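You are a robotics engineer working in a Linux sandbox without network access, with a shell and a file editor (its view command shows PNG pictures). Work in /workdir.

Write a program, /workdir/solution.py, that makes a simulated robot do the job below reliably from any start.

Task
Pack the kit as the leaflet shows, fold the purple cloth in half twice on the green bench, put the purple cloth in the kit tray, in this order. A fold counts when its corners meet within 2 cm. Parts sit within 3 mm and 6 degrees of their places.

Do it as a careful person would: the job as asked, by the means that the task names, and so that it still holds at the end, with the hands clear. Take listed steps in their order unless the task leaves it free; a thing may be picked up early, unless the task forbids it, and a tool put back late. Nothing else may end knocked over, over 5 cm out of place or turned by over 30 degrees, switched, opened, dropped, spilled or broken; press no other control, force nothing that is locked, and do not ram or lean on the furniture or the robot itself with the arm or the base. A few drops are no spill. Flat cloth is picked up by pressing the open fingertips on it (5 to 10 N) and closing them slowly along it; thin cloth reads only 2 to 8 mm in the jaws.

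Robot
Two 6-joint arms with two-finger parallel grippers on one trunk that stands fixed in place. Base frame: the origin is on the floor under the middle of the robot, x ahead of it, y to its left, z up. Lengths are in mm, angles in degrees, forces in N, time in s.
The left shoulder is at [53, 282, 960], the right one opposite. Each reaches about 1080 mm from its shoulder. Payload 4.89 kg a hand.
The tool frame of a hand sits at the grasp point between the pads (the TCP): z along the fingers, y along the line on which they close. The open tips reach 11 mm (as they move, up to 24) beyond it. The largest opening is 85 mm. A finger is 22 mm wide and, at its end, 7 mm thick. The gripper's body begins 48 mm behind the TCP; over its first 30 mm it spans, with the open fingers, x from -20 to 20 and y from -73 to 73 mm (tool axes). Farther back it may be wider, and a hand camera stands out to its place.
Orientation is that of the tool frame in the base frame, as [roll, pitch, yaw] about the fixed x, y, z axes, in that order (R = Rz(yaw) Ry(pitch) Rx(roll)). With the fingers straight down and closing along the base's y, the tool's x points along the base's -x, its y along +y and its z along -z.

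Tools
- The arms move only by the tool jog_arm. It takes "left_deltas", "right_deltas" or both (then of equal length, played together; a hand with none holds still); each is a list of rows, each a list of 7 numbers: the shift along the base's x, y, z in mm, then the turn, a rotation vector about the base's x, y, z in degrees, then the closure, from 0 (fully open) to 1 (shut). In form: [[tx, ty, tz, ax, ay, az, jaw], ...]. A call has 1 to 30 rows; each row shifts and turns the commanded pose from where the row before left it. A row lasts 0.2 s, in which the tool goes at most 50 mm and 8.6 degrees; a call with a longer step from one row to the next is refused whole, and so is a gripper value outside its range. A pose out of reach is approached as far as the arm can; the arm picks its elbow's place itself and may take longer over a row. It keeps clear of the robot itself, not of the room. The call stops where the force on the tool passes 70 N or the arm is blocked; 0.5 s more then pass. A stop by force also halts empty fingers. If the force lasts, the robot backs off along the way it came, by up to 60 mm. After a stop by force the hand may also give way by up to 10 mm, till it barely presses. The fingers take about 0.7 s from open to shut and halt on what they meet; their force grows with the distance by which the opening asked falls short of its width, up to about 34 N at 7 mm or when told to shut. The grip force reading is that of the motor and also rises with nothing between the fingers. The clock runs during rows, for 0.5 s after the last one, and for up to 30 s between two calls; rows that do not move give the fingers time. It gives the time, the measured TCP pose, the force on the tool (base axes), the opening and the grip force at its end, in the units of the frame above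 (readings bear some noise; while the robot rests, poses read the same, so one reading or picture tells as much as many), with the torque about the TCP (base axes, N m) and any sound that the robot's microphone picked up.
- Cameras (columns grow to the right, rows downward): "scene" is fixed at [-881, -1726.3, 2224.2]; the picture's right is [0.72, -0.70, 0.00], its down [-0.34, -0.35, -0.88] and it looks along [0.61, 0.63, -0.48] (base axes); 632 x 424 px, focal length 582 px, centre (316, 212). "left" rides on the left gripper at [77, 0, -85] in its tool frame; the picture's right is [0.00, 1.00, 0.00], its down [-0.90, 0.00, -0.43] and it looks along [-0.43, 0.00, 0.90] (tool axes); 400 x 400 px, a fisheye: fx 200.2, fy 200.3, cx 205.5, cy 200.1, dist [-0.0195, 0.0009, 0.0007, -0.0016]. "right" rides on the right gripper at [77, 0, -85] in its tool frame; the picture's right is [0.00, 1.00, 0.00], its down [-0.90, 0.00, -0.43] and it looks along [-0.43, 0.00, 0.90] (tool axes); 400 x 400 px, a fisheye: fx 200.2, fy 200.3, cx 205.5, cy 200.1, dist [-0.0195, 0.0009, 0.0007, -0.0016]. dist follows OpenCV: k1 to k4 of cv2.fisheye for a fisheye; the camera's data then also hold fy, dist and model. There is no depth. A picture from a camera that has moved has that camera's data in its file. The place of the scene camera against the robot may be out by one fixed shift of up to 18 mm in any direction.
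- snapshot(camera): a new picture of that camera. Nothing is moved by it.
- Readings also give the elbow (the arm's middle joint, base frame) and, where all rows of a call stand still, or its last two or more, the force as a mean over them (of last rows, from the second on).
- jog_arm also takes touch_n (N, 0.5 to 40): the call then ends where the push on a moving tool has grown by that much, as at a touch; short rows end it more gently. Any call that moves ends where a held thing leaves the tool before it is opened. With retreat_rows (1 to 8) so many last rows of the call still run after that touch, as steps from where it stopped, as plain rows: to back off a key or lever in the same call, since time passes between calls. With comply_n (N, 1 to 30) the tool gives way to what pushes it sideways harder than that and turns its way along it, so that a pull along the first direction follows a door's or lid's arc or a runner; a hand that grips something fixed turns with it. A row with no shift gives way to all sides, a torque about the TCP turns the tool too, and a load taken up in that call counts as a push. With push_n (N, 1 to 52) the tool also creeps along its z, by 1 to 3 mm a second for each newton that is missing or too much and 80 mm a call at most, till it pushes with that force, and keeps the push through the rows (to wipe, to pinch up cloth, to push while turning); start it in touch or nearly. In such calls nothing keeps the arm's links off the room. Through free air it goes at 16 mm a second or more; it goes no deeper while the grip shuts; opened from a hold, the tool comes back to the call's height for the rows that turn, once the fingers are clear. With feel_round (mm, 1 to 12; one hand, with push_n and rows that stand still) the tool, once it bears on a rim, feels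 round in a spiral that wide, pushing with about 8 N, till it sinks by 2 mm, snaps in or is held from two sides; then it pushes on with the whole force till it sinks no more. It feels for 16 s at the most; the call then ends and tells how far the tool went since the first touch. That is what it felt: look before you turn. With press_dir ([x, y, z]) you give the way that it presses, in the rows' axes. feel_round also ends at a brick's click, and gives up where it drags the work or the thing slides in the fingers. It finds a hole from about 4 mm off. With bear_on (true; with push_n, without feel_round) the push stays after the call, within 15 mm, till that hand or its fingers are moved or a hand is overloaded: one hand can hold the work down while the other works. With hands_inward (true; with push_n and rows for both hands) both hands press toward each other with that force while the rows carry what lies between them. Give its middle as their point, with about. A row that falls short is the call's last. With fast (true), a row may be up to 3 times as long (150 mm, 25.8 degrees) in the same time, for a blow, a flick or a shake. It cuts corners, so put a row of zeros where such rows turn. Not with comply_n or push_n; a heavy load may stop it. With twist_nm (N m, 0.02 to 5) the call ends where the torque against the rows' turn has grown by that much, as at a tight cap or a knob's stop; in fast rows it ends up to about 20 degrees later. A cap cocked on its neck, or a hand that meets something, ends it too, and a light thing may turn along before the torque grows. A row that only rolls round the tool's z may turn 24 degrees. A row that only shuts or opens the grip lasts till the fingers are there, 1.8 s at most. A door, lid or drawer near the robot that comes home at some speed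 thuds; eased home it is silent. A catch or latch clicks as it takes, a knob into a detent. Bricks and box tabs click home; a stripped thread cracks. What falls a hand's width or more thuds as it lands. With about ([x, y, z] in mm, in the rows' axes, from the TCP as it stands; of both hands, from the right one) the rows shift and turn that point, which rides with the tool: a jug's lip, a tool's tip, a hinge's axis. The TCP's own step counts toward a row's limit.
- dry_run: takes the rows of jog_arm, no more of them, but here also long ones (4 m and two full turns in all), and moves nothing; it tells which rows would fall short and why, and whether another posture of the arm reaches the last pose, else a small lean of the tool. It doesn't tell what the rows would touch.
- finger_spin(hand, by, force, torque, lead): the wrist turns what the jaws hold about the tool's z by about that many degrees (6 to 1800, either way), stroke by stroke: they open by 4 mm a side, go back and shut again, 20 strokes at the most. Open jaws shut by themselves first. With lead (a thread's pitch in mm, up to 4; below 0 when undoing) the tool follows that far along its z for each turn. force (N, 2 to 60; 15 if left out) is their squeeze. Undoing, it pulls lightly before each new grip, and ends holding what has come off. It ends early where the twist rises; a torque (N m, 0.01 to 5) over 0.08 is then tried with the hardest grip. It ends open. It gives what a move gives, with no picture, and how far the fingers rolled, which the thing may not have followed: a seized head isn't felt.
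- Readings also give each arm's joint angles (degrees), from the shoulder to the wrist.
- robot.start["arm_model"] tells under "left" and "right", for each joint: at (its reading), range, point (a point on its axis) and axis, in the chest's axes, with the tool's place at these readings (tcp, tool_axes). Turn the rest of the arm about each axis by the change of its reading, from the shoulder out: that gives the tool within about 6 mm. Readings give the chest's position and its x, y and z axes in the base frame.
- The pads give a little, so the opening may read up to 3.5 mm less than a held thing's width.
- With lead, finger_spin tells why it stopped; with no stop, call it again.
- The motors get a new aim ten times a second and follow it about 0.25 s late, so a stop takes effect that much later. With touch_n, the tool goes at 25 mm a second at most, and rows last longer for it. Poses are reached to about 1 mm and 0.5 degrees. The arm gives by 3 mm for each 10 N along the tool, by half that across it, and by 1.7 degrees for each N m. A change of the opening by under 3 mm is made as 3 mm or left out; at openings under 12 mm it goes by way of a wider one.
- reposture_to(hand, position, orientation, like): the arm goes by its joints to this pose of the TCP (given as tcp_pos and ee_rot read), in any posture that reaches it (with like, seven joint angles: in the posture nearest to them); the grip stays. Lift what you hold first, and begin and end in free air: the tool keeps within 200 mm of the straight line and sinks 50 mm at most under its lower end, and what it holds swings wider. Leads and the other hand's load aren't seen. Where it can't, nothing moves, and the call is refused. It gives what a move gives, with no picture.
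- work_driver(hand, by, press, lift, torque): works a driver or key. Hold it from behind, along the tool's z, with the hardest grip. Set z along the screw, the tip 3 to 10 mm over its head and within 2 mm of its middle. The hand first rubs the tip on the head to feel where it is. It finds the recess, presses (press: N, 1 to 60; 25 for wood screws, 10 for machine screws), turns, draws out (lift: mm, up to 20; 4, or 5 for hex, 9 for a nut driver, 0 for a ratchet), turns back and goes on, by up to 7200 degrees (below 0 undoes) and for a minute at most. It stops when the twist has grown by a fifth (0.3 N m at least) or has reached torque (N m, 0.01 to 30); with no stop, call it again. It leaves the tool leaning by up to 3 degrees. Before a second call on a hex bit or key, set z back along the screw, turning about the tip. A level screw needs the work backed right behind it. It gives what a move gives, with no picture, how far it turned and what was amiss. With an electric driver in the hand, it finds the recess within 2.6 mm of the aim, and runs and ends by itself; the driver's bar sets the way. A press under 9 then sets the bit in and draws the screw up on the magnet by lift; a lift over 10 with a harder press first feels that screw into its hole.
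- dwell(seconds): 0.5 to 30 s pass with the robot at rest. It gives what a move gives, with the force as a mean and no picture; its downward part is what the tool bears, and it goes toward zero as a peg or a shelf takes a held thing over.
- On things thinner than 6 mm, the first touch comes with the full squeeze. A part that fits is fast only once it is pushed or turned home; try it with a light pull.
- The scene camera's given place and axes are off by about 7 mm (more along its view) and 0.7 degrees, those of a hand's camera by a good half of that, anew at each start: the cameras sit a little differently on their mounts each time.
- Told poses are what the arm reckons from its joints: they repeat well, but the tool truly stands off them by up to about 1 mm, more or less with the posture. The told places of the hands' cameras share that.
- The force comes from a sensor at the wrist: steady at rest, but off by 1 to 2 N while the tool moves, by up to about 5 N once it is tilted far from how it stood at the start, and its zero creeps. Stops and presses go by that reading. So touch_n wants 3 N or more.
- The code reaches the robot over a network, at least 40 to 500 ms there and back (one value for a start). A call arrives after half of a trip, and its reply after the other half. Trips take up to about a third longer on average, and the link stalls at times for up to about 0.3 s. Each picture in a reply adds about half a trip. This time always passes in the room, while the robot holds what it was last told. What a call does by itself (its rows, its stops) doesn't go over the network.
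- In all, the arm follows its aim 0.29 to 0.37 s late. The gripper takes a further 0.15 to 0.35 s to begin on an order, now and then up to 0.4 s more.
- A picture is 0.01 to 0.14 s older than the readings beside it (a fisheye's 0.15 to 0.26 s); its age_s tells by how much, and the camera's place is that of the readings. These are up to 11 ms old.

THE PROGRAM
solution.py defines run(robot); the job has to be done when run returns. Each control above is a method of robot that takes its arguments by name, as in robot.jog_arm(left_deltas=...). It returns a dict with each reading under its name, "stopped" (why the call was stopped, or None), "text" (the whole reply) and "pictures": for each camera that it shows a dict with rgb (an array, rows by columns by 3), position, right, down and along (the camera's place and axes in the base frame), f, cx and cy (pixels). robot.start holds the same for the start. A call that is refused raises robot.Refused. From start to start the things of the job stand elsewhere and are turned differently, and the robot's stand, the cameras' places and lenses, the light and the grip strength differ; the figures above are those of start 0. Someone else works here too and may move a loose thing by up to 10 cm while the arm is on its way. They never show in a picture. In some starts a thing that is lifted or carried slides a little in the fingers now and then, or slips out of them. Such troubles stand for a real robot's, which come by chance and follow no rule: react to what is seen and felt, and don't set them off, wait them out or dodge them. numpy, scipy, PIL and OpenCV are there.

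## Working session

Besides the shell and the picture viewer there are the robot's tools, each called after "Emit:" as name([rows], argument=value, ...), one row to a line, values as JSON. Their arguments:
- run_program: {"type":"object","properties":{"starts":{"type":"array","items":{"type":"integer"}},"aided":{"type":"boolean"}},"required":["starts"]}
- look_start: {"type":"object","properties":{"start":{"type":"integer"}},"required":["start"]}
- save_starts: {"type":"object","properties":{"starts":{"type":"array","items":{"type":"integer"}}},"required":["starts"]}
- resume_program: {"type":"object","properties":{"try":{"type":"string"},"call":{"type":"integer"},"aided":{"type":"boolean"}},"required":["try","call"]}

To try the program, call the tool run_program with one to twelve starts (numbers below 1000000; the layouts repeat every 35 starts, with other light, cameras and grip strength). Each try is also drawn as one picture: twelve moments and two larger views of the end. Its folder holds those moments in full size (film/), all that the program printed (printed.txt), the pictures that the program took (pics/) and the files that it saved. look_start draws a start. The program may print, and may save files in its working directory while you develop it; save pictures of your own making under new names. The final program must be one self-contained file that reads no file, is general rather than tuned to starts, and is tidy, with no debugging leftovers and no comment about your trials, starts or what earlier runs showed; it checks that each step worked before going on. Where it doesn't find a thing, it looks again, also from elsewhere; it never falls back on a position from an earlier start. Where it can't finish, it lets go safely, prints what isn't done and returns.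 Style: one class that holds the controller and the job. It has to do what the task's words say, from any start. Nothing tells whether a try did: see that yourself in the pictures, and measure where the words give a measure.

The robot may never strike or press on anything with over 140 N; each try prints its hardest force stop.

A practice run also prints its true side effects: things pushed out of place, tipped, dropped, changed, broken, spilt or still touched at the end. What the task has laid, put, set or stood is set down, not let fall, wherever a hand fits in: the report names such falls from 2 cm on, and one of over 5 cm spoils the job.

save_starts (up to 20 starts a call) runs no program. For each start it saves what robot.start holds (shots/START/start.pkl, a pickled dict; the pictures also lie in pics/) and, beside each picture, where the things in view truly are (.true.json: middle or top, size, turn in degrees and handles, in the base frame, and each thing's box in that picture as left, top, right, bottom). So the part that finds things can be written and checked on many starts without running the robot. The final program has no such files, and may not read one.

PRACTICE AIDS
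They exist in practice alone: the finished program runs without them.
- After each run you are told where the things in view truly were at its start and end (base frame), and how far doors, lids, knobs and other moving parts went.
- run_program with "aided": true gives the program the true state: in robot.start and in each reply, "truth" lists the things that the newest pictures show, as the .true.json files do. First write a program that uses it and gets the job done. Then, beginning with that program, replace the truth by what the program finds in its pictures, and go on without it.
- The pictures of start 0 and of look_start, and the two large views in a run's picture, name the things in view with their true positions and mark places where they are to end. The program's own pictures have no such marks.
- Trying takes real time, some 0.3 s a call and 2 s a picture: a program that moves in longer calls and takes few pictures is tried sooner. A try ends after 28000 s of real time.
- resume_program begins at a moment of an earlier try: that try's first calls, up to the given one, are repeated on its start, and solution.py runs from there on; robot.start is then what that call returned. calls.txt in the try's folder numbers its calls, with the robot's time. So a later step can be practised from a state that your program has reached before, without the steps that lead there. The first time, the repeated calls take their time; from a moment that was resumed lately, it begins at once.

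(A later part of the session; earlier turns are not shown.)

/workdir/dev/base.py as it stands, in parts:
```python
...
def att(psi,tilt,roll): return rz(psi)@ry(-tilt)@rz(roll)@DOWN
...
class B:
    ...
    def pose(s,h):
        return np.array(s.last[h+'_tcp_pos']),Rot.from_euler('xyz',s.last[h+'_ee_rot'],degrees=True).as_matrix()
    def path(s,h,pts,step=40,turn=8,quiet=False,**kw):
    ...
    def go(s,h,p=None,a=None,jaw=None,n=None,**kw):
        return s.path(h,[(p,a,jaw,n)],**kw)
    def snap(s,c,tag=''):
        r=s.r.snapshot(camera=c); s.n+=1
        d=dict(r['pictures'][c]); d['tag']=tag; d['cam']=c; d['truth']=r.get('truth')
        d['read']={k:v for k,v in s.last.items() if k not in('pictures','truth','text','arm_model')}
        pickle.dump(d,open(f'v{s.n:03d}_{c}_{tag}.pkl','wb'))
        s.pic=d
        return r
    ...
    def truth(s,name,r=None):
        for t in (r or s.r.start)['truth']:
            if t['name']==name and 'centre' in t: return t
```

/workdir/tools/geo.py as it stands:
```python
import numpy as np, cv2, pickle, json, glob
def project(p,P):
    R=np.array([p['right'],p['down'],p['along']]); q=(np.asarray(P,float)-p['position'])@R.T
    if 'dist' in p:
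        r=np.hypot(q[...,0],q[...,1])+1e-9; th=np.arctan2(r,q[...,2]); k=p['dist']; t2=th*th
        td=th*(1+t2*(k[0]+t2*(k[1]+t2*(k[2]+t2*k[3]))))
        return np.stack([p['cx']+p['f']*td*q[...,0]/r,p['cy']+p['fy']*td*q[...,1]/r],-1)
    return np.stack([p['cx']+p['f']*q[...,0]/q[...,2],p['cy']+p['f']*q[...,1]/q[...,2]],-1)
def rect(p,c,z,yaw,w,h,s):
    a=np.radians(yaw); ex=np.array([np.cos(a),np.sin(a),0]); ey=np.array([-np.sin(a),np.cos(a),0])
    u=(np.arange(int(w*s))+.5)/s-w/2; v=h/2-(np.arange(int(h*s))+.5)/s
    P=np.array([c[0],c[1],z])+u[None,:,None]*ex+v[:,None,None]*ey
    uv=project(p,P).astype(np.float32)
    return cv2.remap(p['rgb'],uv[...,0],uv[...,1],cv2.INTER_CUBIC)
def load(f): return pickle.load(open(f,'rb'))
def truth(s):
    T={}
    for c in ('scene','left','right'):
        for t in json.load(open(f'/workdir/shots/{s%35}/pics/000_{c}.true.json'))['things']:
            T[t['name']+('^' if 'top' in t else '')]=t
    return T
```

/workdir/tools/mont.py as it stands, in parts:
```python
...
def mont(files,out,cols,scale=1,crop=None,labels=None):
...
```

View /workdir/tmp/a.png

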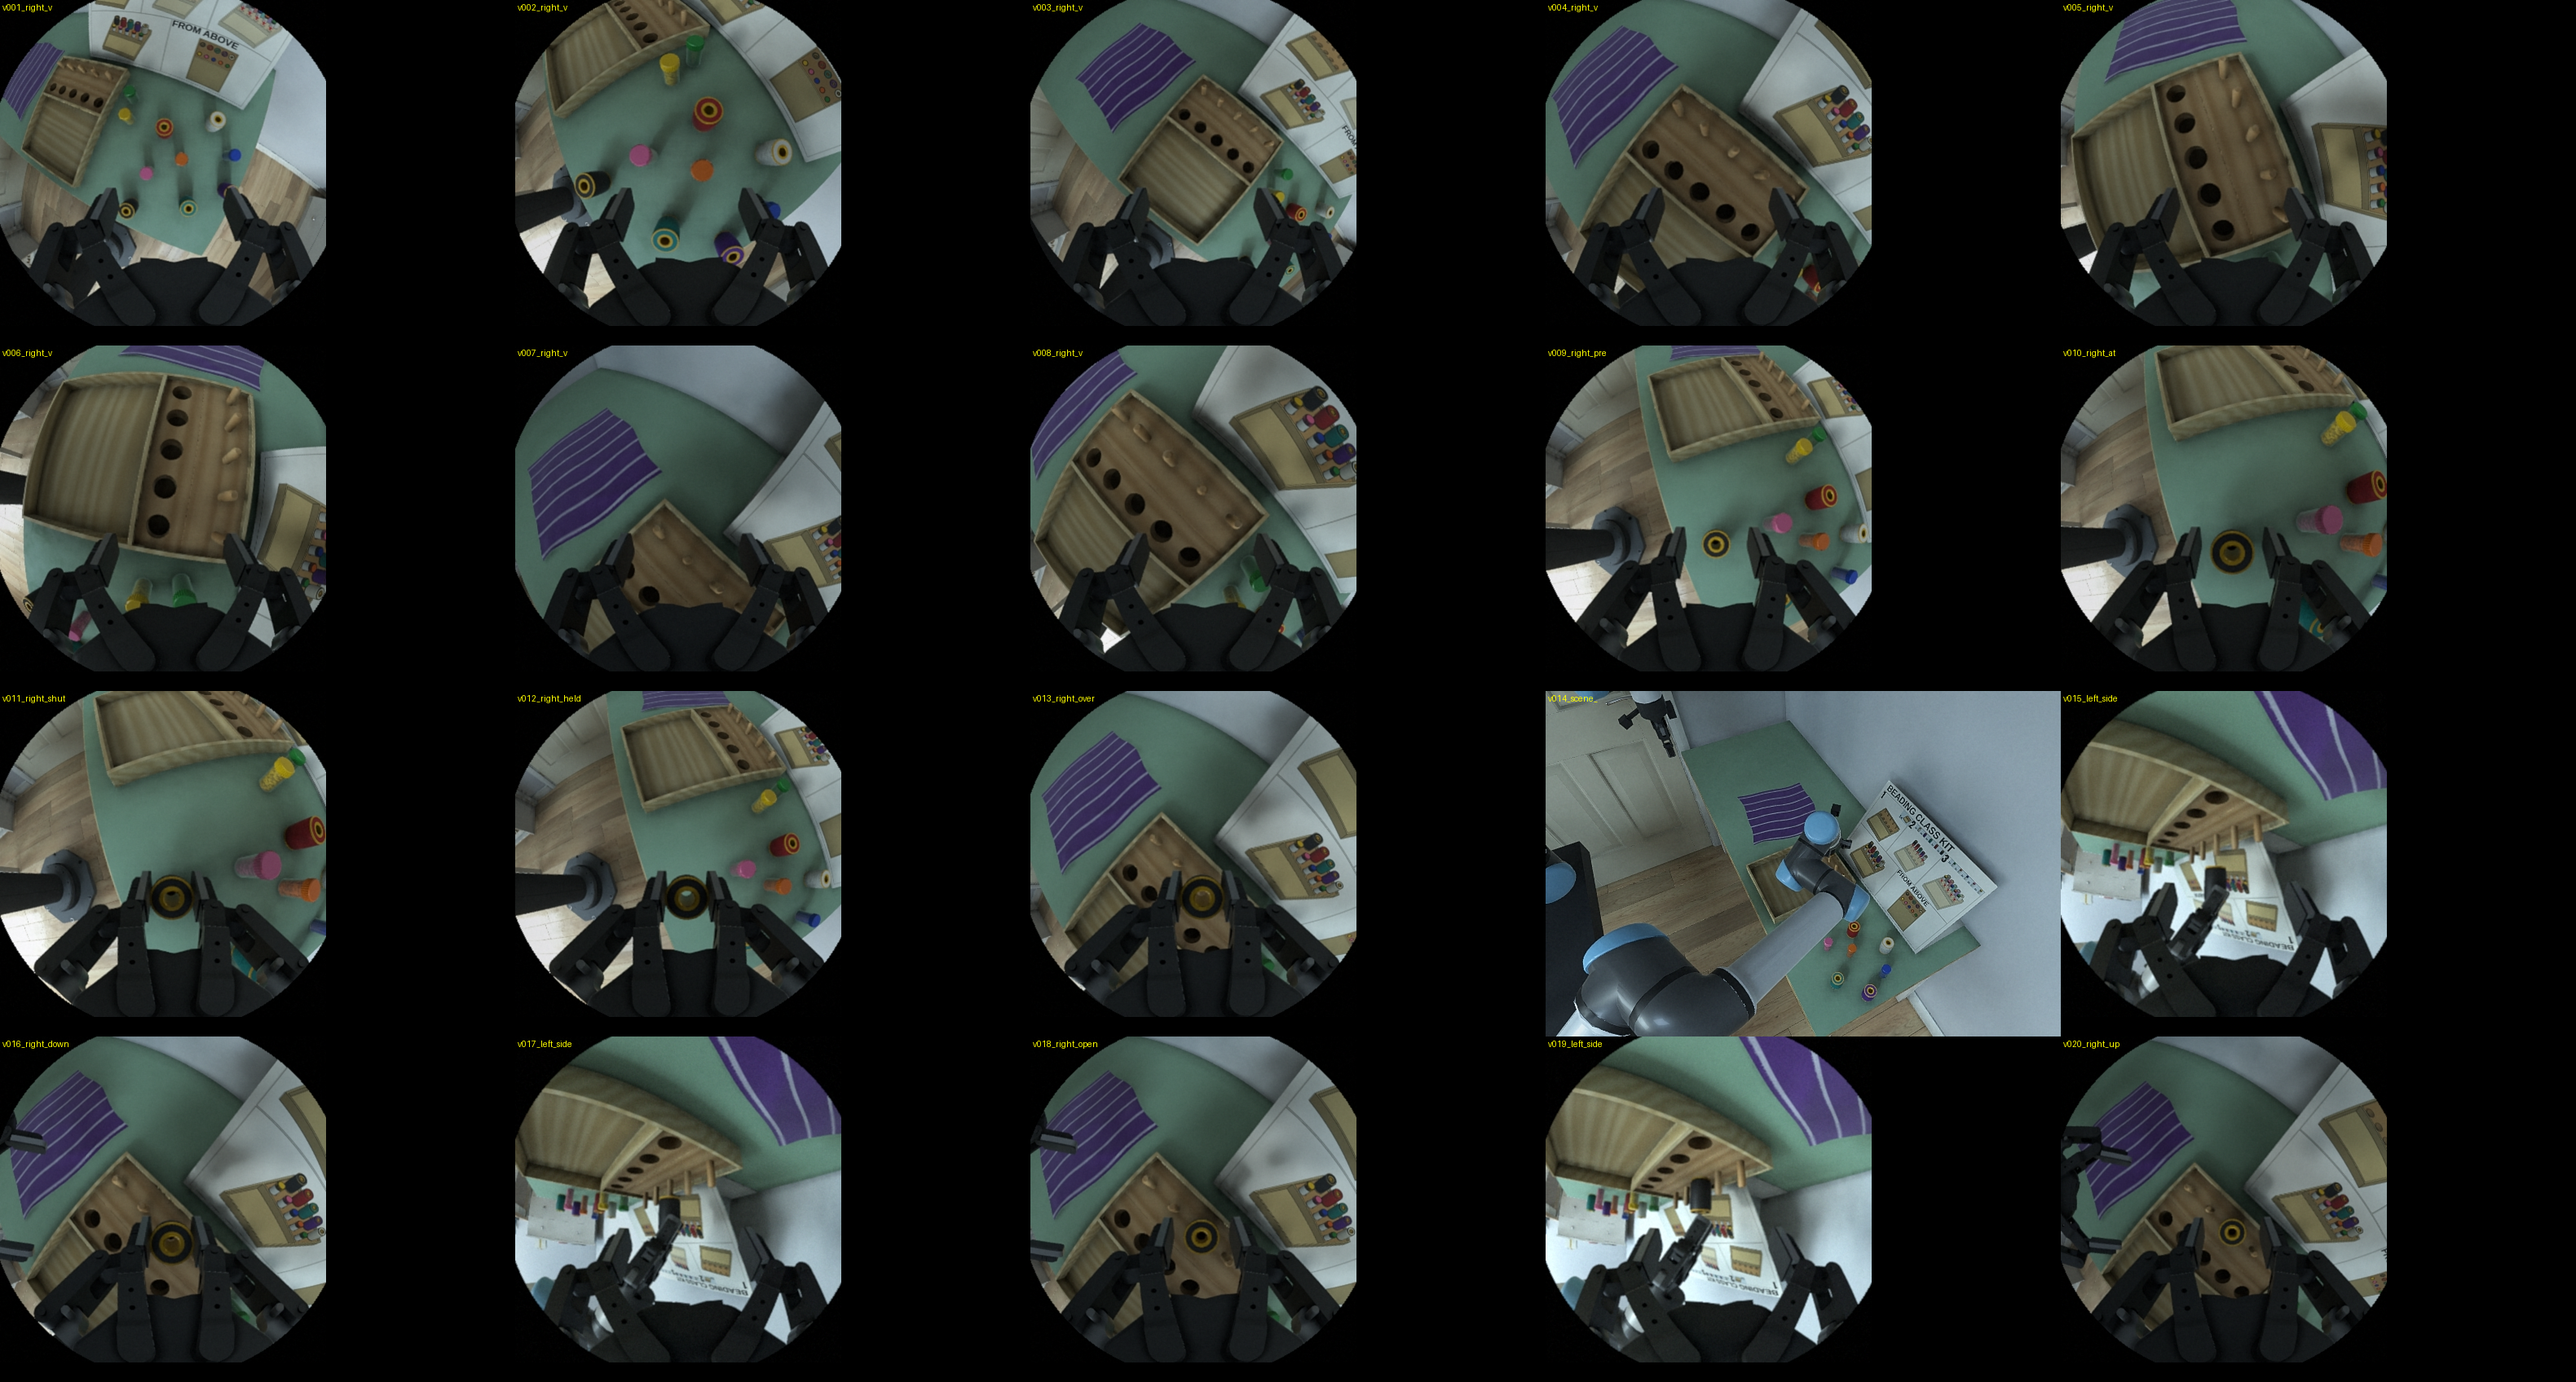

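```bash
cd /workdir; python3 - <<'E'
import sys; sys.path[:0]=['tools','dev']
from geo import *; from mont import mont
from PIL import Image
L=lambda n: load(glob.glob(f'runs/005_start2/v{n:03d}*')[0])
def z(n,box,g=1):
    im=L(n)['rgb'][box[1]:box[1]+box[2],box[0]:box[0]+box[2]]
    im=((im/255.)**g*255).astype(np.uint8)
    return cv2.resize(im,(480,480),interpolation=cv2.INTER_CUBIC)
a=np.array(Image.open('runs/005_start2/pics/000_scene.png').convert('RGB')).astype(int); b=L(14)['rgb'].astype(int)
d=np.clip(np.abs(a-b)*3,0,255).astype(np.uint8)[:,200:]
g=lambda im:((im/255.)**.6*255).astype(np.uint8)
mont([z(13,(160,200,110),.5),z(16,(160,200,110),.5),z(15,(130,130,150)),d,g(rect(L(4),(779+80,111),764,-90,240,240,2)),g(rect(L(8),(779+80,111),764,-90,240,240,2)),g(rect(L(8),(779+80,111),798,-90,240,240,2)),z(11,(280,60,120),.7)],'tmp/a.png',4)
E
```

```text
(no output)
```

View /workdir/tmp/a.png

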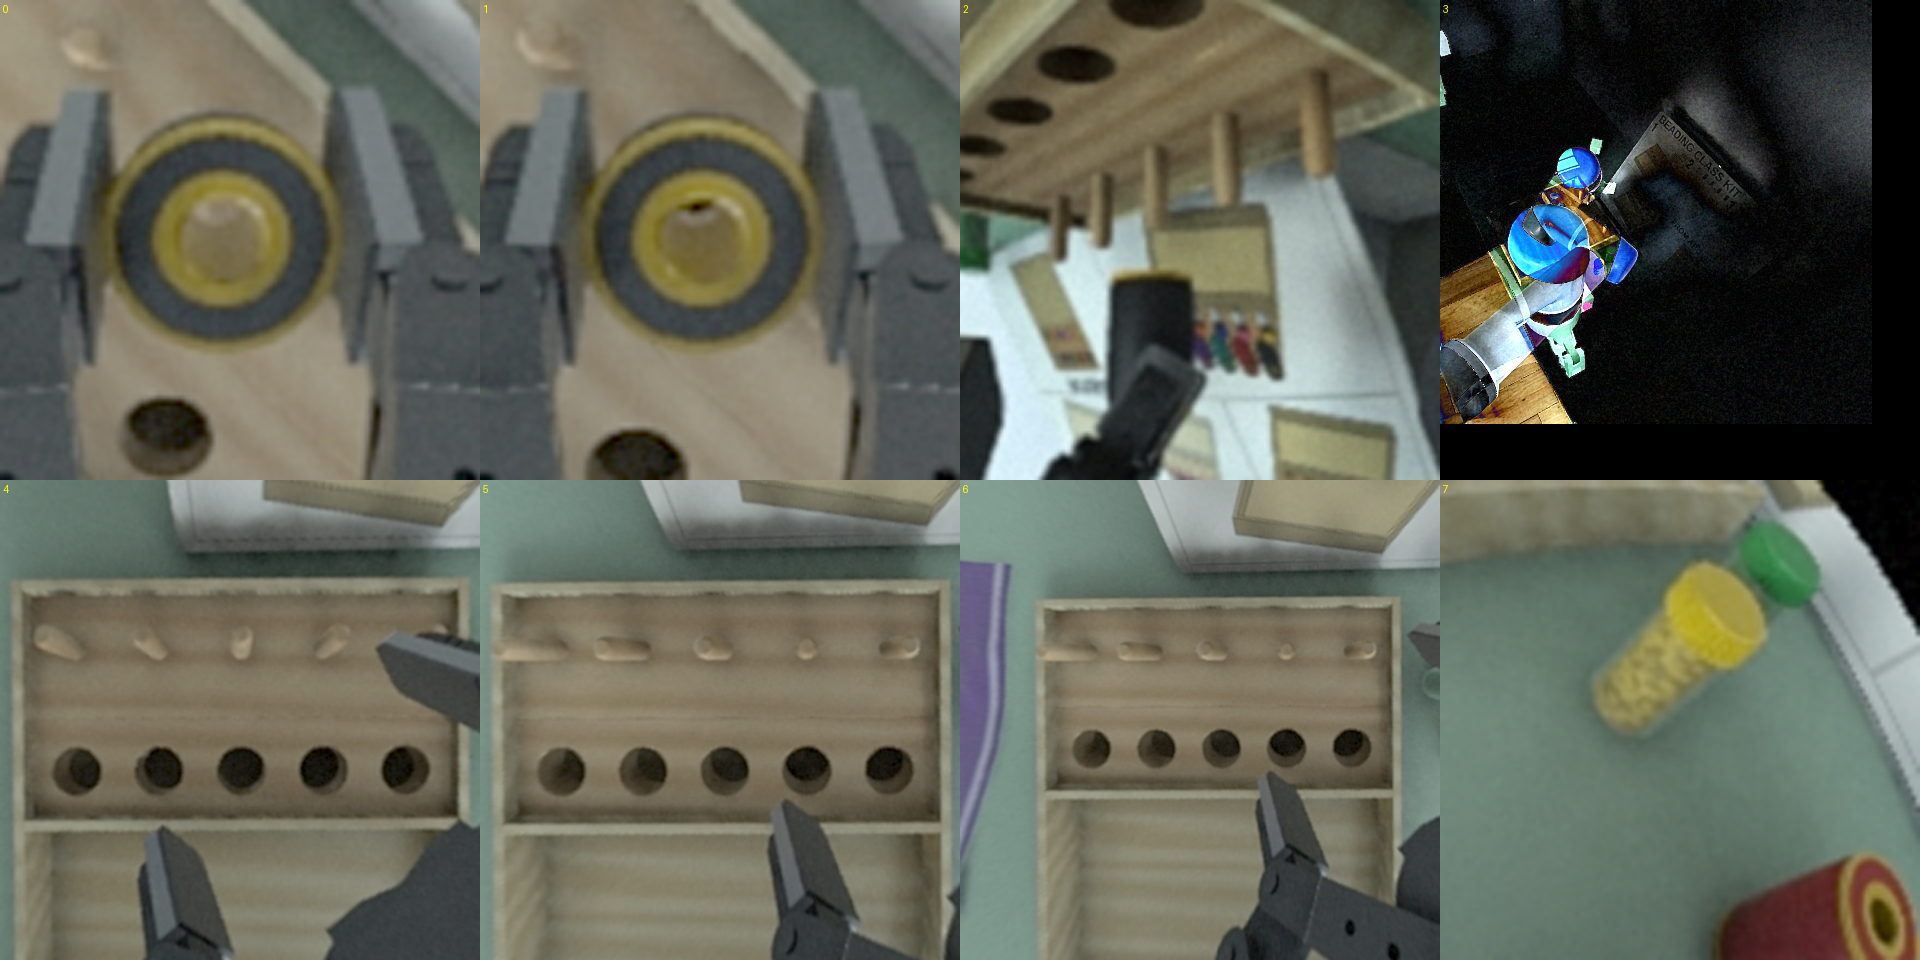

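```bash
cd /workdir; cat > dev/c1.py <<'E'
def corners(b,r):
    t=b.truth('purple cloth',r); print('   cloth',t['own_corners'],'top',t['top_z'],'open',t['lies_open']); return np.array(t['own_corners'])
def pinch(b,p,a,gap,f=7,n=8):
    b.go('left',[p[0],p[1],785],a,jaw=1-gap/85)
    b.go('left',[p[0],p[1],750],touch_n=4,step=5)
    b.last=b.r.jog_arm(left_deltas=[[0,0,0,0,0,0,1-gap/85]]*3+[[0,0,0,0,0,0,1-gap/85*(1-(k+1)/n)] for k in range(n)]+[[0,0,0,0,0,0,1]]*2,push_n=f); b.jaw['left']=1
    print('pinch',b.last['time'],b.last['left_tcp_pos'],b.last['left_finger_gap'],b.last['left_contact_force'],b.last['left_grip_force'])
def run(robot):
    b=B(robot)
    C=corners(b,robot.start)
    m=C.mean(0)
    far=(C[2]+C[3])/2; near=(C[0]+C[1])/2; d=(near-far); L=np.linalg.norm(d); d/=L
    yaw=np.degrees(np.arctan2(-d[1],-d[0]))
    b.go('left',[700,400,900])
    a=(yaw,0,90)
    pinch(b,far+d*15,a,40); b.snap('left','p'); b.snap('scene')
    z0=b.pose('left')[0][2]
    Rr=L/2-15
    P=lambda t,k=.8:(np.r_[(m-d*Rr*np.cos(t))[:2],z0+5+k*Rr*np.sin(t)],None,None)
    b.path('left',[P(t) for t in np.linspace(0,np.pi/2,8)[1:]],step=15); corners(b,b.snap('scene')); b.snap('left','p')
    b.path('left',[P(t) for t in np.linspace(np.pi/2,np.pi*.8,5)[1:]],step=15); corners(b,b.snap('scene'))
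    b.path('left',[P(t) for t in np.linspace(np.pi*.8,np.pi,4)[1:]],step=15); corners(b,b.snap('scene')); b.snap('left','p')
    b.go('left',jaw=.6); b.go('left',b.pose('left')[0]+[0,0,60]); 
    b.go('left',[m[0]-60,m[1],950],(0,0,0),0); corners(b,b.snap('left')); b.snap('scene')
E
cat dev/base.py dev/c1.py > solution.py
cat > tools/vw.py <<'E'
import sys,glob; sys.path[:0]=['/workdir/tools']
from geo import *; from mont import mont
run=sys.argv[1]; d=glob.glob(f'/workdir/runs/{run}*')[0]
fs=[]
for pat in sys.argv[4:]: fs+=sorted(glob.glob(f'{d}/v{pat}*.pkl'))
ims=[]
for f in fs:
    p=load(f); im=p['rgb']
    if 'dist' not in p:
        c=project(p,[800,370,780]); r=p['f']*230/np.linalg.norm(p['position']-[800,370,780])
        im=cv2.warpAffine(im,np.array([[200/r,0,200-c[0]*200/r],[0,200/r,200-c[1]*200/r]]),(400,400),flags=cv2.INTER_CUBIC)
    ims.append(im)
mont(ims,'/workdir/tmp/a.png',int(sys.argv[2]),float(sys.argv[3]),labels=[f.split('/')[-1][:-4] for f in fs])
E
```

```text
(no output)
```

Emit:
run_program(starts=[15], aided=true)

```text
start 15: the program ran to its end; ended at 30 s after 19 calls; force stops 0; side effects: none; picture: runs/006_start15/film.png
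truly, at the start (base frame, mm): kit tray middle [786.0, 93.0, 769.0], turned -96.0 degrees; short black spool middle [821.0, -85.0, 766.0], turned -88.0 degrees; short red spool middle [838.0, -143.0, 766.0], turned -128.0 degrees; short teal spool middle [864.0, -218.0, 766.0], turned -126.0 degrees; short purple spool middle [752.0, -92.0, 766.0], turned 22.0 degrees; short white spool middle [763.0, -200.0, 766.0], turned -75.0 degrees; yellow bead tube middle [888.0, -75.0, 768.0], turned -151.0 degrees; pink bead tube middle [704.0, -178.0, 768.0], turned 28.0 degrees; blue bead tube middle [669.0, -292.0, 768.0], turned 60.0 degrees; orange bead tube middle [683.0, -82.0, 768.0], turned 161.0 degrees; green bead tube middle [795.0, -254.0, 768.0], turned 145.0 degrees; purple cloth middle [808.0, 392.0, 741.0], its own corners [[674.0, 534.0, 741.0], [666.0, 274.0, 741.0], [929.0, 259.0, 741.0], [938.0, 517.0, 741.0]], 100% lying open; green bench top [875.0, 310.0, 740.0], turned -90.0 degrees; kit tray top [727.0, 99.0, 745.0], turned -96.0 degrees; class kit leaflet middle [1053.0, -50.0, 873.0], turned -90.0 degrees
truly, at the end (base frame, mm): kit tray middle [786.0, 93.0, 769.0], turned -96.0 degrees; short black spool middle [821.0, -85.0, 766.0], turned -88.0 degrees; short red spool middle [838.0, -143.0, 766.0], turned -128.0 degrees; short teal spool middle [864.0, -218.0, 766.0], turned -126.0 degrees; short purple spool middle [752.0, -92.0, 766.0], turned 22.0 degrees; short white spool middle [763.0, -200.0, 766.0], turned -75.0 degrees; yellow bead tube middle [888.0, -75.0, 768.0], turned -151.0 degrees; pink bead tube middle [704.0, -178.0, 768.0], turned 28.0 degrees; blue bead tube middle [669.0, -292.0, 768.0], turned 60.0 degrees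; orange bead tube middle [683.0, -82.0, 768.0], turned 161.0 degrees; green bead tube middle [795.0, -254.0, 768.0], turned 145.0 degrees; purple cloth middle [742.0, 396.0, 744.0], its own corners [[692.0, 534.0, 741.0], [684.0, 274.0, 741.0], [780.0, 351.0, 750.0], [784.0, 424.0, 746.0]], 44% lying open; green bench top [875.0, 310.0, 740.0], turned -90.0 degrees; kit tray top [727.0, 99.0, 745.0], turned -96.0 degrees; class kit leaflet middle [1053.0, -50.0, 873.0], turned -90.0 degrees
   cloth [[674.0, 534.0, 741.0], [666.0, 274.0, 741.0], [929.0, 259.0, 741.0], [938.0, 517.0, 741.0]] top 744.0 open 1.0
l t=2.0 to [700. 400. 900.] [0. 0. 0.] err [ 0.3  0.6 -0.2] dR 0.14 F [0.0, 0.0, 0.7] gap 85.0 gf 0.1 j7 -10.4  
l t=5.0 to [918.5 388.9 785. ] [-3.  0. 90.] err [-1.2 -1.1  0.1] dR 0.48 F [-0.1, 0.0, 0.8] gap 40.2 gf 0.0 j7 80.0  
l t=7.2 to [918.5 388.9 750. ] [-3.  0. 90.] err [ 0.7  0.2 13.8] dR 0.21 F [-0.2, 0.3, 1.9] gap 40.2 gf 0.6 j7 79.7 stopped in row 7 (left hand): the force on the tool changed by as much as was asked; the commanded pose now lies on the row's line, as far along as the tool got {'stopped in row 7 (left hand)': "the force on the tool changed by as much as was asked; the commanded pose now lies on the row's line, as far along as the tool got"}
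pinch 13.1 [919.7, 388.5, 765.5] 2.1 [-1.1, 0.0, 6.9] 30.7
l t=17.4 to [801.8 396.  864.1] [-3.  0. 90.] err [-1.   0.5 -3.9] dR 0.56 F [0.1, -0.5, 0.7] gap 1.8 gf 30.9 j7 77.4  
   cloth [[692.0, 534.0, 741.0], [684.0, 274.0, 741.0], [846.0, 368.0, 751.0], [827.0, 410.0, 748.0]] top 848.0 open 0.59
l t=20.4 to [707.3 401.7 825.5] [-3.  0. 90.] err [-0.1 -0.2  0.3] dR 0.21 F [-0.5, 0.3, 1.1] gap 1.8 gf 31.1 j7 76.3  
   cloth [[692.0, 535.0, 741.0], [684.0, 274.0, 741.0], [785.0, 363.0, 752.0], [789.0, 421.0, 748.0]] top 813.0 open 0.42
l t=22.8 to [685.  403.1 770.5] [-3.  0. 90.] err [-0.2  0.   0.6] dR 0.21 F [0.0, -0.5, 1.5] gap 1.8 gf 30.5 j7 75.8  
   cloth [[692.0, 534.0, 741.0], [684.0, 274.0, 741.0], [780.0, 351.0, 750.0], [784.0, 424.0, 747.0]] top 767.0 open 0.44
l t=25.1 to [684.8 403.1 771.1] [-3.  0. 90.] err [ 0.3 -0.1 -0.9] dR 0.35 F [0.2, -0.2, 1.1] gap 33.6 gf 0.0 j7 75.9  
l t=26.4 to [685.1 403.  830.2] [-3.  0. 90.] err [0.2 0.1 0.3] dR 0.12 F [0.0, 0.3, 0.7] gap 33.6 gf 0.0 j7 75.9  
l t=29.4 to [741.8 396.  950. ] [0. 0. 0.] err [-1.   0.6  0.2] dR 0.32 F [-0.6, 0.2, 1.0] gap 85.0 gf 0.2 j7 -9.6  
   cloth [[692.0, 534.0, 741.0], [684.0, 274.0, 741.0], [780.0, 351.0, 750.0], [784.0, 424.0, 746.0]] top 767.0 open 0.44
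```

```bash
cd /workdir; python3 tools/vw.py 006 5 1 0
```

```text
(no output)
```

View /workdir/tmp/a.png

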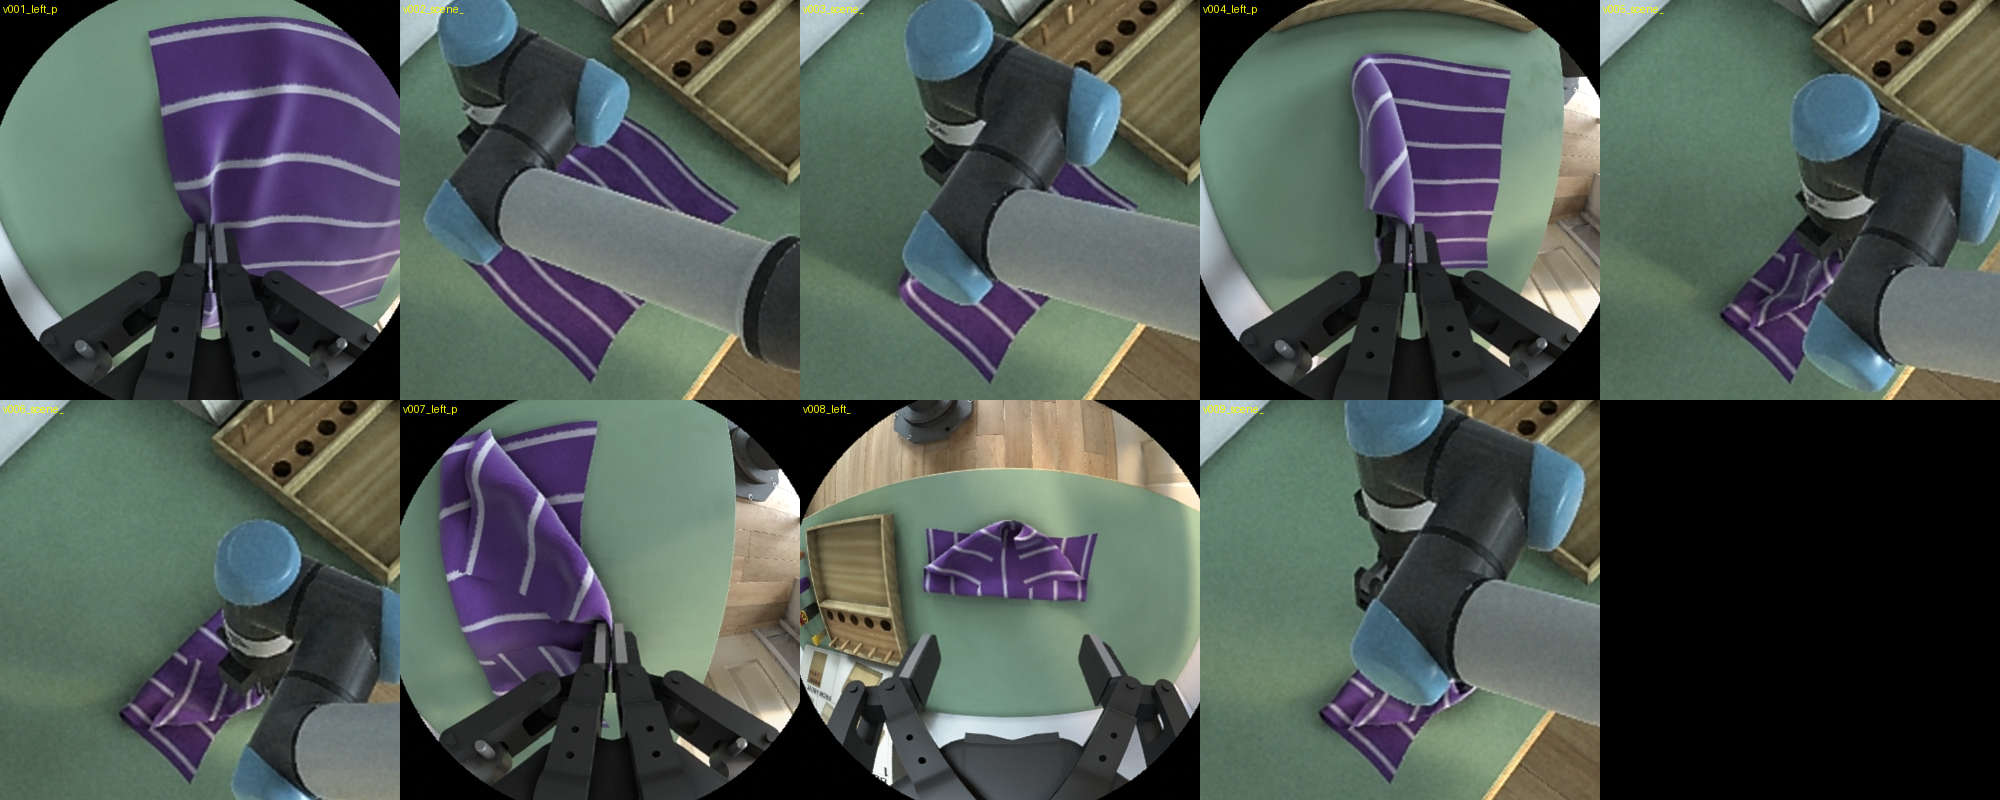

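```bash
cd /workdir; cat >> dev/base.py <<'E'
    def both(s,segs,step=40,turn=8,**kw):
        """segs: list of dict hand->(p,a,jaw), optional 'n'"""
        H=('left','right'); st={h:[*s.pose(h),np.array(s.a[h],float),s.jaw[h]] for h in H}; rows={h:[] for h in H}
        for seg in segs:
            n=seg.get('n',1); goal={}
            for h in H:
                p0,R0,a0,j0=st[h]; p,a,j=seg.get(h,(None,None,None))
                p=p0 if p is None else np.array(p,float); a=a0 if a is None else np.array(a,float); j=j0 if j is None else j
                d=a-a0; ang=np.hypot(d[1],abs(d[0])+abs(d[2]))+1
                n=int(max(n,np.ceil(np.linalg.norm(p-p0)/step),np.ceil(ang/turn))); goal[h]=(p,a,j)
            for h in H:
                p0,RR,a0,j0=st[h]; p,a,j=goal[h]; pp=p0
                for k in range(1,n+1):
                    q=p0+(p-p0)*k/n; Q=att(*(a0+(a-a0)*k/n))
                    rows[h].append([*map(float,q-pp),*map(float,Rot.from_matrix(Q@RR.T).as_rotvec(degrees=True)),float(j0+(j-j0)*k/n)]); pp,RR=q,Q
                st[h]=[p,RR,a,j]
        for i in range(0,len(rows['left']),30):
            s.last=s.r.jog_arm(**{h+'_deltas':rows[h][i:i+30] for h in H},**kw)
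            if s.last['stopped']: break
        ex={k:v for k,v in s.last.items() if not k.startswith(('left_','right_','chest','left joints','right joints')) and k not in('pictures','truth','text','time','stopped')}
        for h in H:
            s.a[h]=st[h][2]; s.jaw[h]=st[h][3]; q,Q=s.pose(h)
            print(f" {h[0]} t={s.last['time']:.1f} to {st[h][0].round(0)} {st[h][2].round(0)} err {(q-st[h][0]).round(1)} F {s.last[h+'_contact_force']} gap {s.last[h+'_finger_gap']}",end='|')
        print(str(ex)[:150] if ex else '')
        return s.last
E
cat > dev/cl.py <<'E'
H=('left','right')
def corners(b,r):
    t=b.truth('purple cloth',r); C=np.array(t['own_corners']); print('   cloth',C.astype(int).tolist(),'top',t['top_z'],'open',t['lies_open']); return C
def unit(v): return v/np.linalg.norm(v)
def tcp(tip,a): return np.array(tip,float)-att(*a)[:,2]*24+[0,0,11*np.sin(np.radians(a[1]))]
def P3(p,z): return np.array([p[0],p[1],z],float)
def pinch(b,pts,A,gap,f=7,n=6):
    b.both([{h:(tcp(P3(pts[h],790),A[h]),A[h],1-gap/85) for h in H},{h:(tcp(P3(pts[h],748),A[h]),A[h],None) for h in H}])
    j=1-gap/85
    rows=[[0,0,0,0,0,0,j]]*5+[[0,0,0,0,0,0,1-gap/85*(1-(k+1)/n)] for k in range(n)]+[[0,0,0,0,0,0,1]]*2
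    b.last=b.r.jog_arm(left_deltas=rows,right_deltas=rows,push_n=f,press_dir=[0,0,-1])
    for h in H:
        b.jaw[h]=1
        print('pinch',h,b.last['time'],b.pose(h)[0]-tcp(P3(pts[h],740),A[h]),b.last[h+'_finger_gap'],b.last[h+'_contact_force'],b.last['stopped'])
def tips(b,seq,**kw):
    return b.both([{h:(tcp(w[h][0],w[h][1]),w[h][1],None) for h in H} for w in seq],**kw)
E
cat > dev/c2.py <<'E'
def run(robot):
    b=B(robot)
    C=corners(b,robot.start)[:,:2]
    NL,NR,FR,FL=C
    A={'left':np.array([-90,5,0.]),'right':np.array([85,15,-180.])}
    b.both([{'left':([650,540,900],A['left'],None),'right':([620,200,920],A['right'],None)}])
    a,s=12,14
    pts={'left':NL+a*unit(FL-NL)+s*unit(NR-NL),'right':NR+a*unit(FR-NR)+s*unit(NL-NR)}
    pinch(b,pts,A,36); b.snap('left','p'); corners(b,b.snap('right','p'))
    W=np.linalg.norm(pts['left']-pts['right'])
    y={'right':290,'left':290+W}
    tips(b,[{h:(P3(pts[h]-[10,0],765),A[h]) for h in H},{h:([545,y[h],790],A[h]) for h in H}],step=15)
    b.snap('left','d'); b.snap('right','d'); C=corners(b,b.snap('scene'))[:,:2]
    far={'left':C[3]+[0,-s],'right':C[2]+[0,s]}
    A2={'left':np.array([-90,5,0.]),'right':np.array([60,32,-180.])}
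    Lc=260-a; seq=[]
    for t in np.linspace(.15,1,9):
        w={}
        for h in H:
            xc=far[h][0]-130; R=130-a-4
            w[h]=([xc-R*np.cos(np.pi*t)+4*t,y[h]+(far[h][1]-y[h])*t,748+.7*R*np.sin(np.pi*t)+(25*(1-t)**2)],A[h]+(A2[h]-A[h])*min(1,t*1.3))
        seq.append(w)
    tips(b,seq[:5],step=15); corners(b,b.snap('scene')); b.snap('right','m')
    tips(b,seq[5:],step=15); corners(b,b.snap('left','e')); b.snap('right','e')
    b.both([{**{h:(None,None,1-25/85) for h in H},'n':4}]); corners(b,b.snap('left','o')); b.snap('right','o')
    b.both([{h:(b.pose(h)[0]+[10,0,50],None,None) for h in H}],step=15)
    b.both([{'left':([720,420,930],(-30,0,0),0),'right':([600,100,950],None,None)}]); corners(b,b.snap('left')); b.snap('scene')
E
cat dev/base.py dev/cl.py dev/c2.py > solution.py
```

```text
(no output)
```

Emit:
run_program(starts=[15], aided=true)

```text
start 15: the program ran to its end; ended at 33 s after 23 calls; force stops 0; side effects: none; picture: runs/007_start15/film.png
truly, at the start (base frame, mm): kit tray middle [786.0, 93.0, 769.0], turned -96.0 degrees; short black spool middle [821.0, -85.0, 766.0], turned -88.0 degrees; short red spool middle [838.0, -143.0, 766.0], turned -128.0 degrees; short teal spool middle [864.0, -218.0, 766.0], turned -126.0 degrees; short purple spool middle [752.0, -92.0, 766.0], turned 22.0 degrees; short white spool middle [763.0, -200.0, 766.0], turned -75.0 degrees; yellow bead tube middle [888.0, -75.0, 768.0], turned -151.0 degrees; pink bead tube middle [704.0, -178.0, 768.0], turned 28.0 degrees; blue bead tube middle [669.0, -292.0, 768.0], turned 60.0 degrees; orange bead tube middle [683.0, -82.0, 768.0], turned 161.0 degrees; green bead tube middle [795.0, -254.0, 768.0],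 turned 145.0 degrees; purple cloth middle [808.0, 392.0, 741.0], its own corners [[674.0, 534.0, 741.0], [666.0, 274.0, 741.0], [929.0, 259.0, 741.0], [938.0, 517.0, 741.0]], 100% lying open; green bench top [875.0, 310.0, 740.0], turned -90.0 degrees; kit tray top [727.0, 99.0, 745.0], turned -96.0 degrees; class kit leaflet middle [1053.0, -50.0, 873.0], turned -90.0 degrees
truly, at the end (base frame, mm): kit tray middle [786.0, 93.0, 769.0], turned -96.0 degrees; short black spool middle [821.0, -85.0, 766.0], turned -88.0 degrees; short red spool middle [838.0, -143.0, 766.0], turned -128.0 degrees; short teal spool middle [864.0, -218.0, 766.0], turned -126.0 degrees; short purple spool middle [752.0, -92.0, 766.0], turned 22.0 degrees; short white spool middle [763.0, -200.0, 766.0], turned -75.0 degrees; yellow bead tube middle [888.0, -75.0, 768.0], turned -151.0 degrees; pink bead tube middle [704.0, -178.0, 768.0], turned 28.0 degrees; blue bead tube middle [669.0, -292.0, 768.0], turned 60.0 degrees; orange bead tube middle [683.0, -82.0, 768.0], turned 161.0 degrees; green bead tube middle [795.0, -254.0, 768.0], turned 145.0 degrees; purple cloth middle [761.0, 434.0, 745.0], its own corners [[797.0, 560.0, 746.0], [636.0, 372.0, 753.0], [864.0, 307.0, 741.0], [834.0, 564.0, 741.0]], 68% lying open; green bench top [875.0, 310.0, 740.0], turned -90.0 degrees; kit tray top [727.0, 99.0, 745.0], turned -96.0 degrees
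2] gap 85.0| r t=8.5 to [620. 200. 920.] [  85.   15. -180.] err [-0.6 -0.8  0.2] F [0.0, -0.4, -0.3] gap 85.0|
 l t=10.5 to [686. 521. 773.] [-90.   5.   0.] err [ 1.1 -0.1  0.2] F [0.2, 0.2, 0.7] gap 36.0| r t=10.5 to [678. 281. 774.] [  85.   15. -180.] err [0.  0.2 0.8] F [-0.3, 0.0, -0.1] gap 36.4|
pinch left 15.6 [ 0.65536783 -0.42723019  1.03261408] 2.1 [-0.4, -0.3, 6.8] None
pinch right 15.6 [ 0.83028605 -0.12205744 -0.12922933] 0.0 [0.6, 0.7, 7.4] None
   cloth [[686, 534, 741], [678, 278, 740], [913, 267, 741], [915, 526, 741]] top 751.0 open 0.98
 l t=17.9 to [545. 524. 815.] [-90.   5.   0.] err [ 93.7  -2.  -20.1] F [0.1, 0.0, 1.2] gap 2.1| r t=17.9 to [544. 284. 816.] [  85.   15. -180.] err [ 88.9  -1.6 -22. ] F [-0.1, 0.5, 0.2] gap 0.0|{'stopped in row 5 (right hand)': 'the held thing left the tool; the commanded pose is now the measured one'}
   cloth [[638, 536, 769], [635, 287, 753], [887, 294, 741], [858, 552, 741]] top 779.0 open 0.98
 l t=22.5 to [757. 533. 855.] [-90.   5.   0.] err [-0.1  0.5  0.1] F [-0.4, 0.3, 0.4] gap 2.1| r t=22.5 to [781. 290. 856.] [  66.   28. -180.] err [-0.5 -0.6  0.1] F [-0.2, -0.6, -1.1] gap 0.0|
   cloth [[757, 547, 830], [632, 365, 753], [864, 307, 741], [832, 564, 741]] top 840.0 open 0.68
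 l t=24.4 to [846. 540. 773.] [-90.   5.   0.] err [-66.   -5.5  73.2] F [-0.5, -1.1, 0.5] gap 2.1| r t=24.4 to [869. 297. 774.] [  60.   32. -180.] err [-70.9  -6.4  75.9] F [-0.1, -0.5, -1.3] gap 0.0|{'right hand out of reach, approached as far as the arm can': 'row 2 (row 2: joint 3 at its end (1 is at the shoulder); short by 7.0 mm and 1.0 degree
   cloth [[780, 548, 821], [637, 377, 753], [864, 307, 741], [834, 564, 741]] top 831.0 open 0.66
 l t=27.5 to [780. 535. 846.] [-90.   5.   0.] err [0.  0.  0.3] F [-1.0, 0.1, 0.8] gap 24.8| r t=27.5 to [798. 291. 850.] [  60.   32. -180.] err [ 0.3 -0.2  0.5] F [0.1, -0.4, -1.3] gap 24.8|
   cloth [[797, 560, 746], [636, 372, 753], [864, 307, 741], [834, 564, 741]] top 763.0 open 0.68
 l t=29.9 to [790. 535. 896.] [-90.   5.   0.] err [ 0.5  0.3 -0.1] F [-0.1, -0.4, 0.8] gap 24.8| r t=29.9 to [808. 290. 901.] [  60.   32. -180.] err [-0.7 -0.5 -0.4] F [0.2, -0.5, -2.1] gap 24.8|
 l t=32.5 to [720. 420. 930.] [-30.   0.   0.] err [-0.3  0.2 -0.2] F [0.4, -0.2, 0.3] gap 85.0| r t=32.5 to [600. 100. 950.] [  60.   32. -180.] err [ 0.2 -0.1 -0.4] F [0.3, -0.2, -1.6] gap 24.8|
   cloth [[797, 560, 746], [636, 372, 753], [864, 307, 741], [834, 564, 741]] top 763.0 open 0.68
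```

```bash
cd /workdir; python3 tools/vw.py 007 5 1 0
```

```text
(no output)
```

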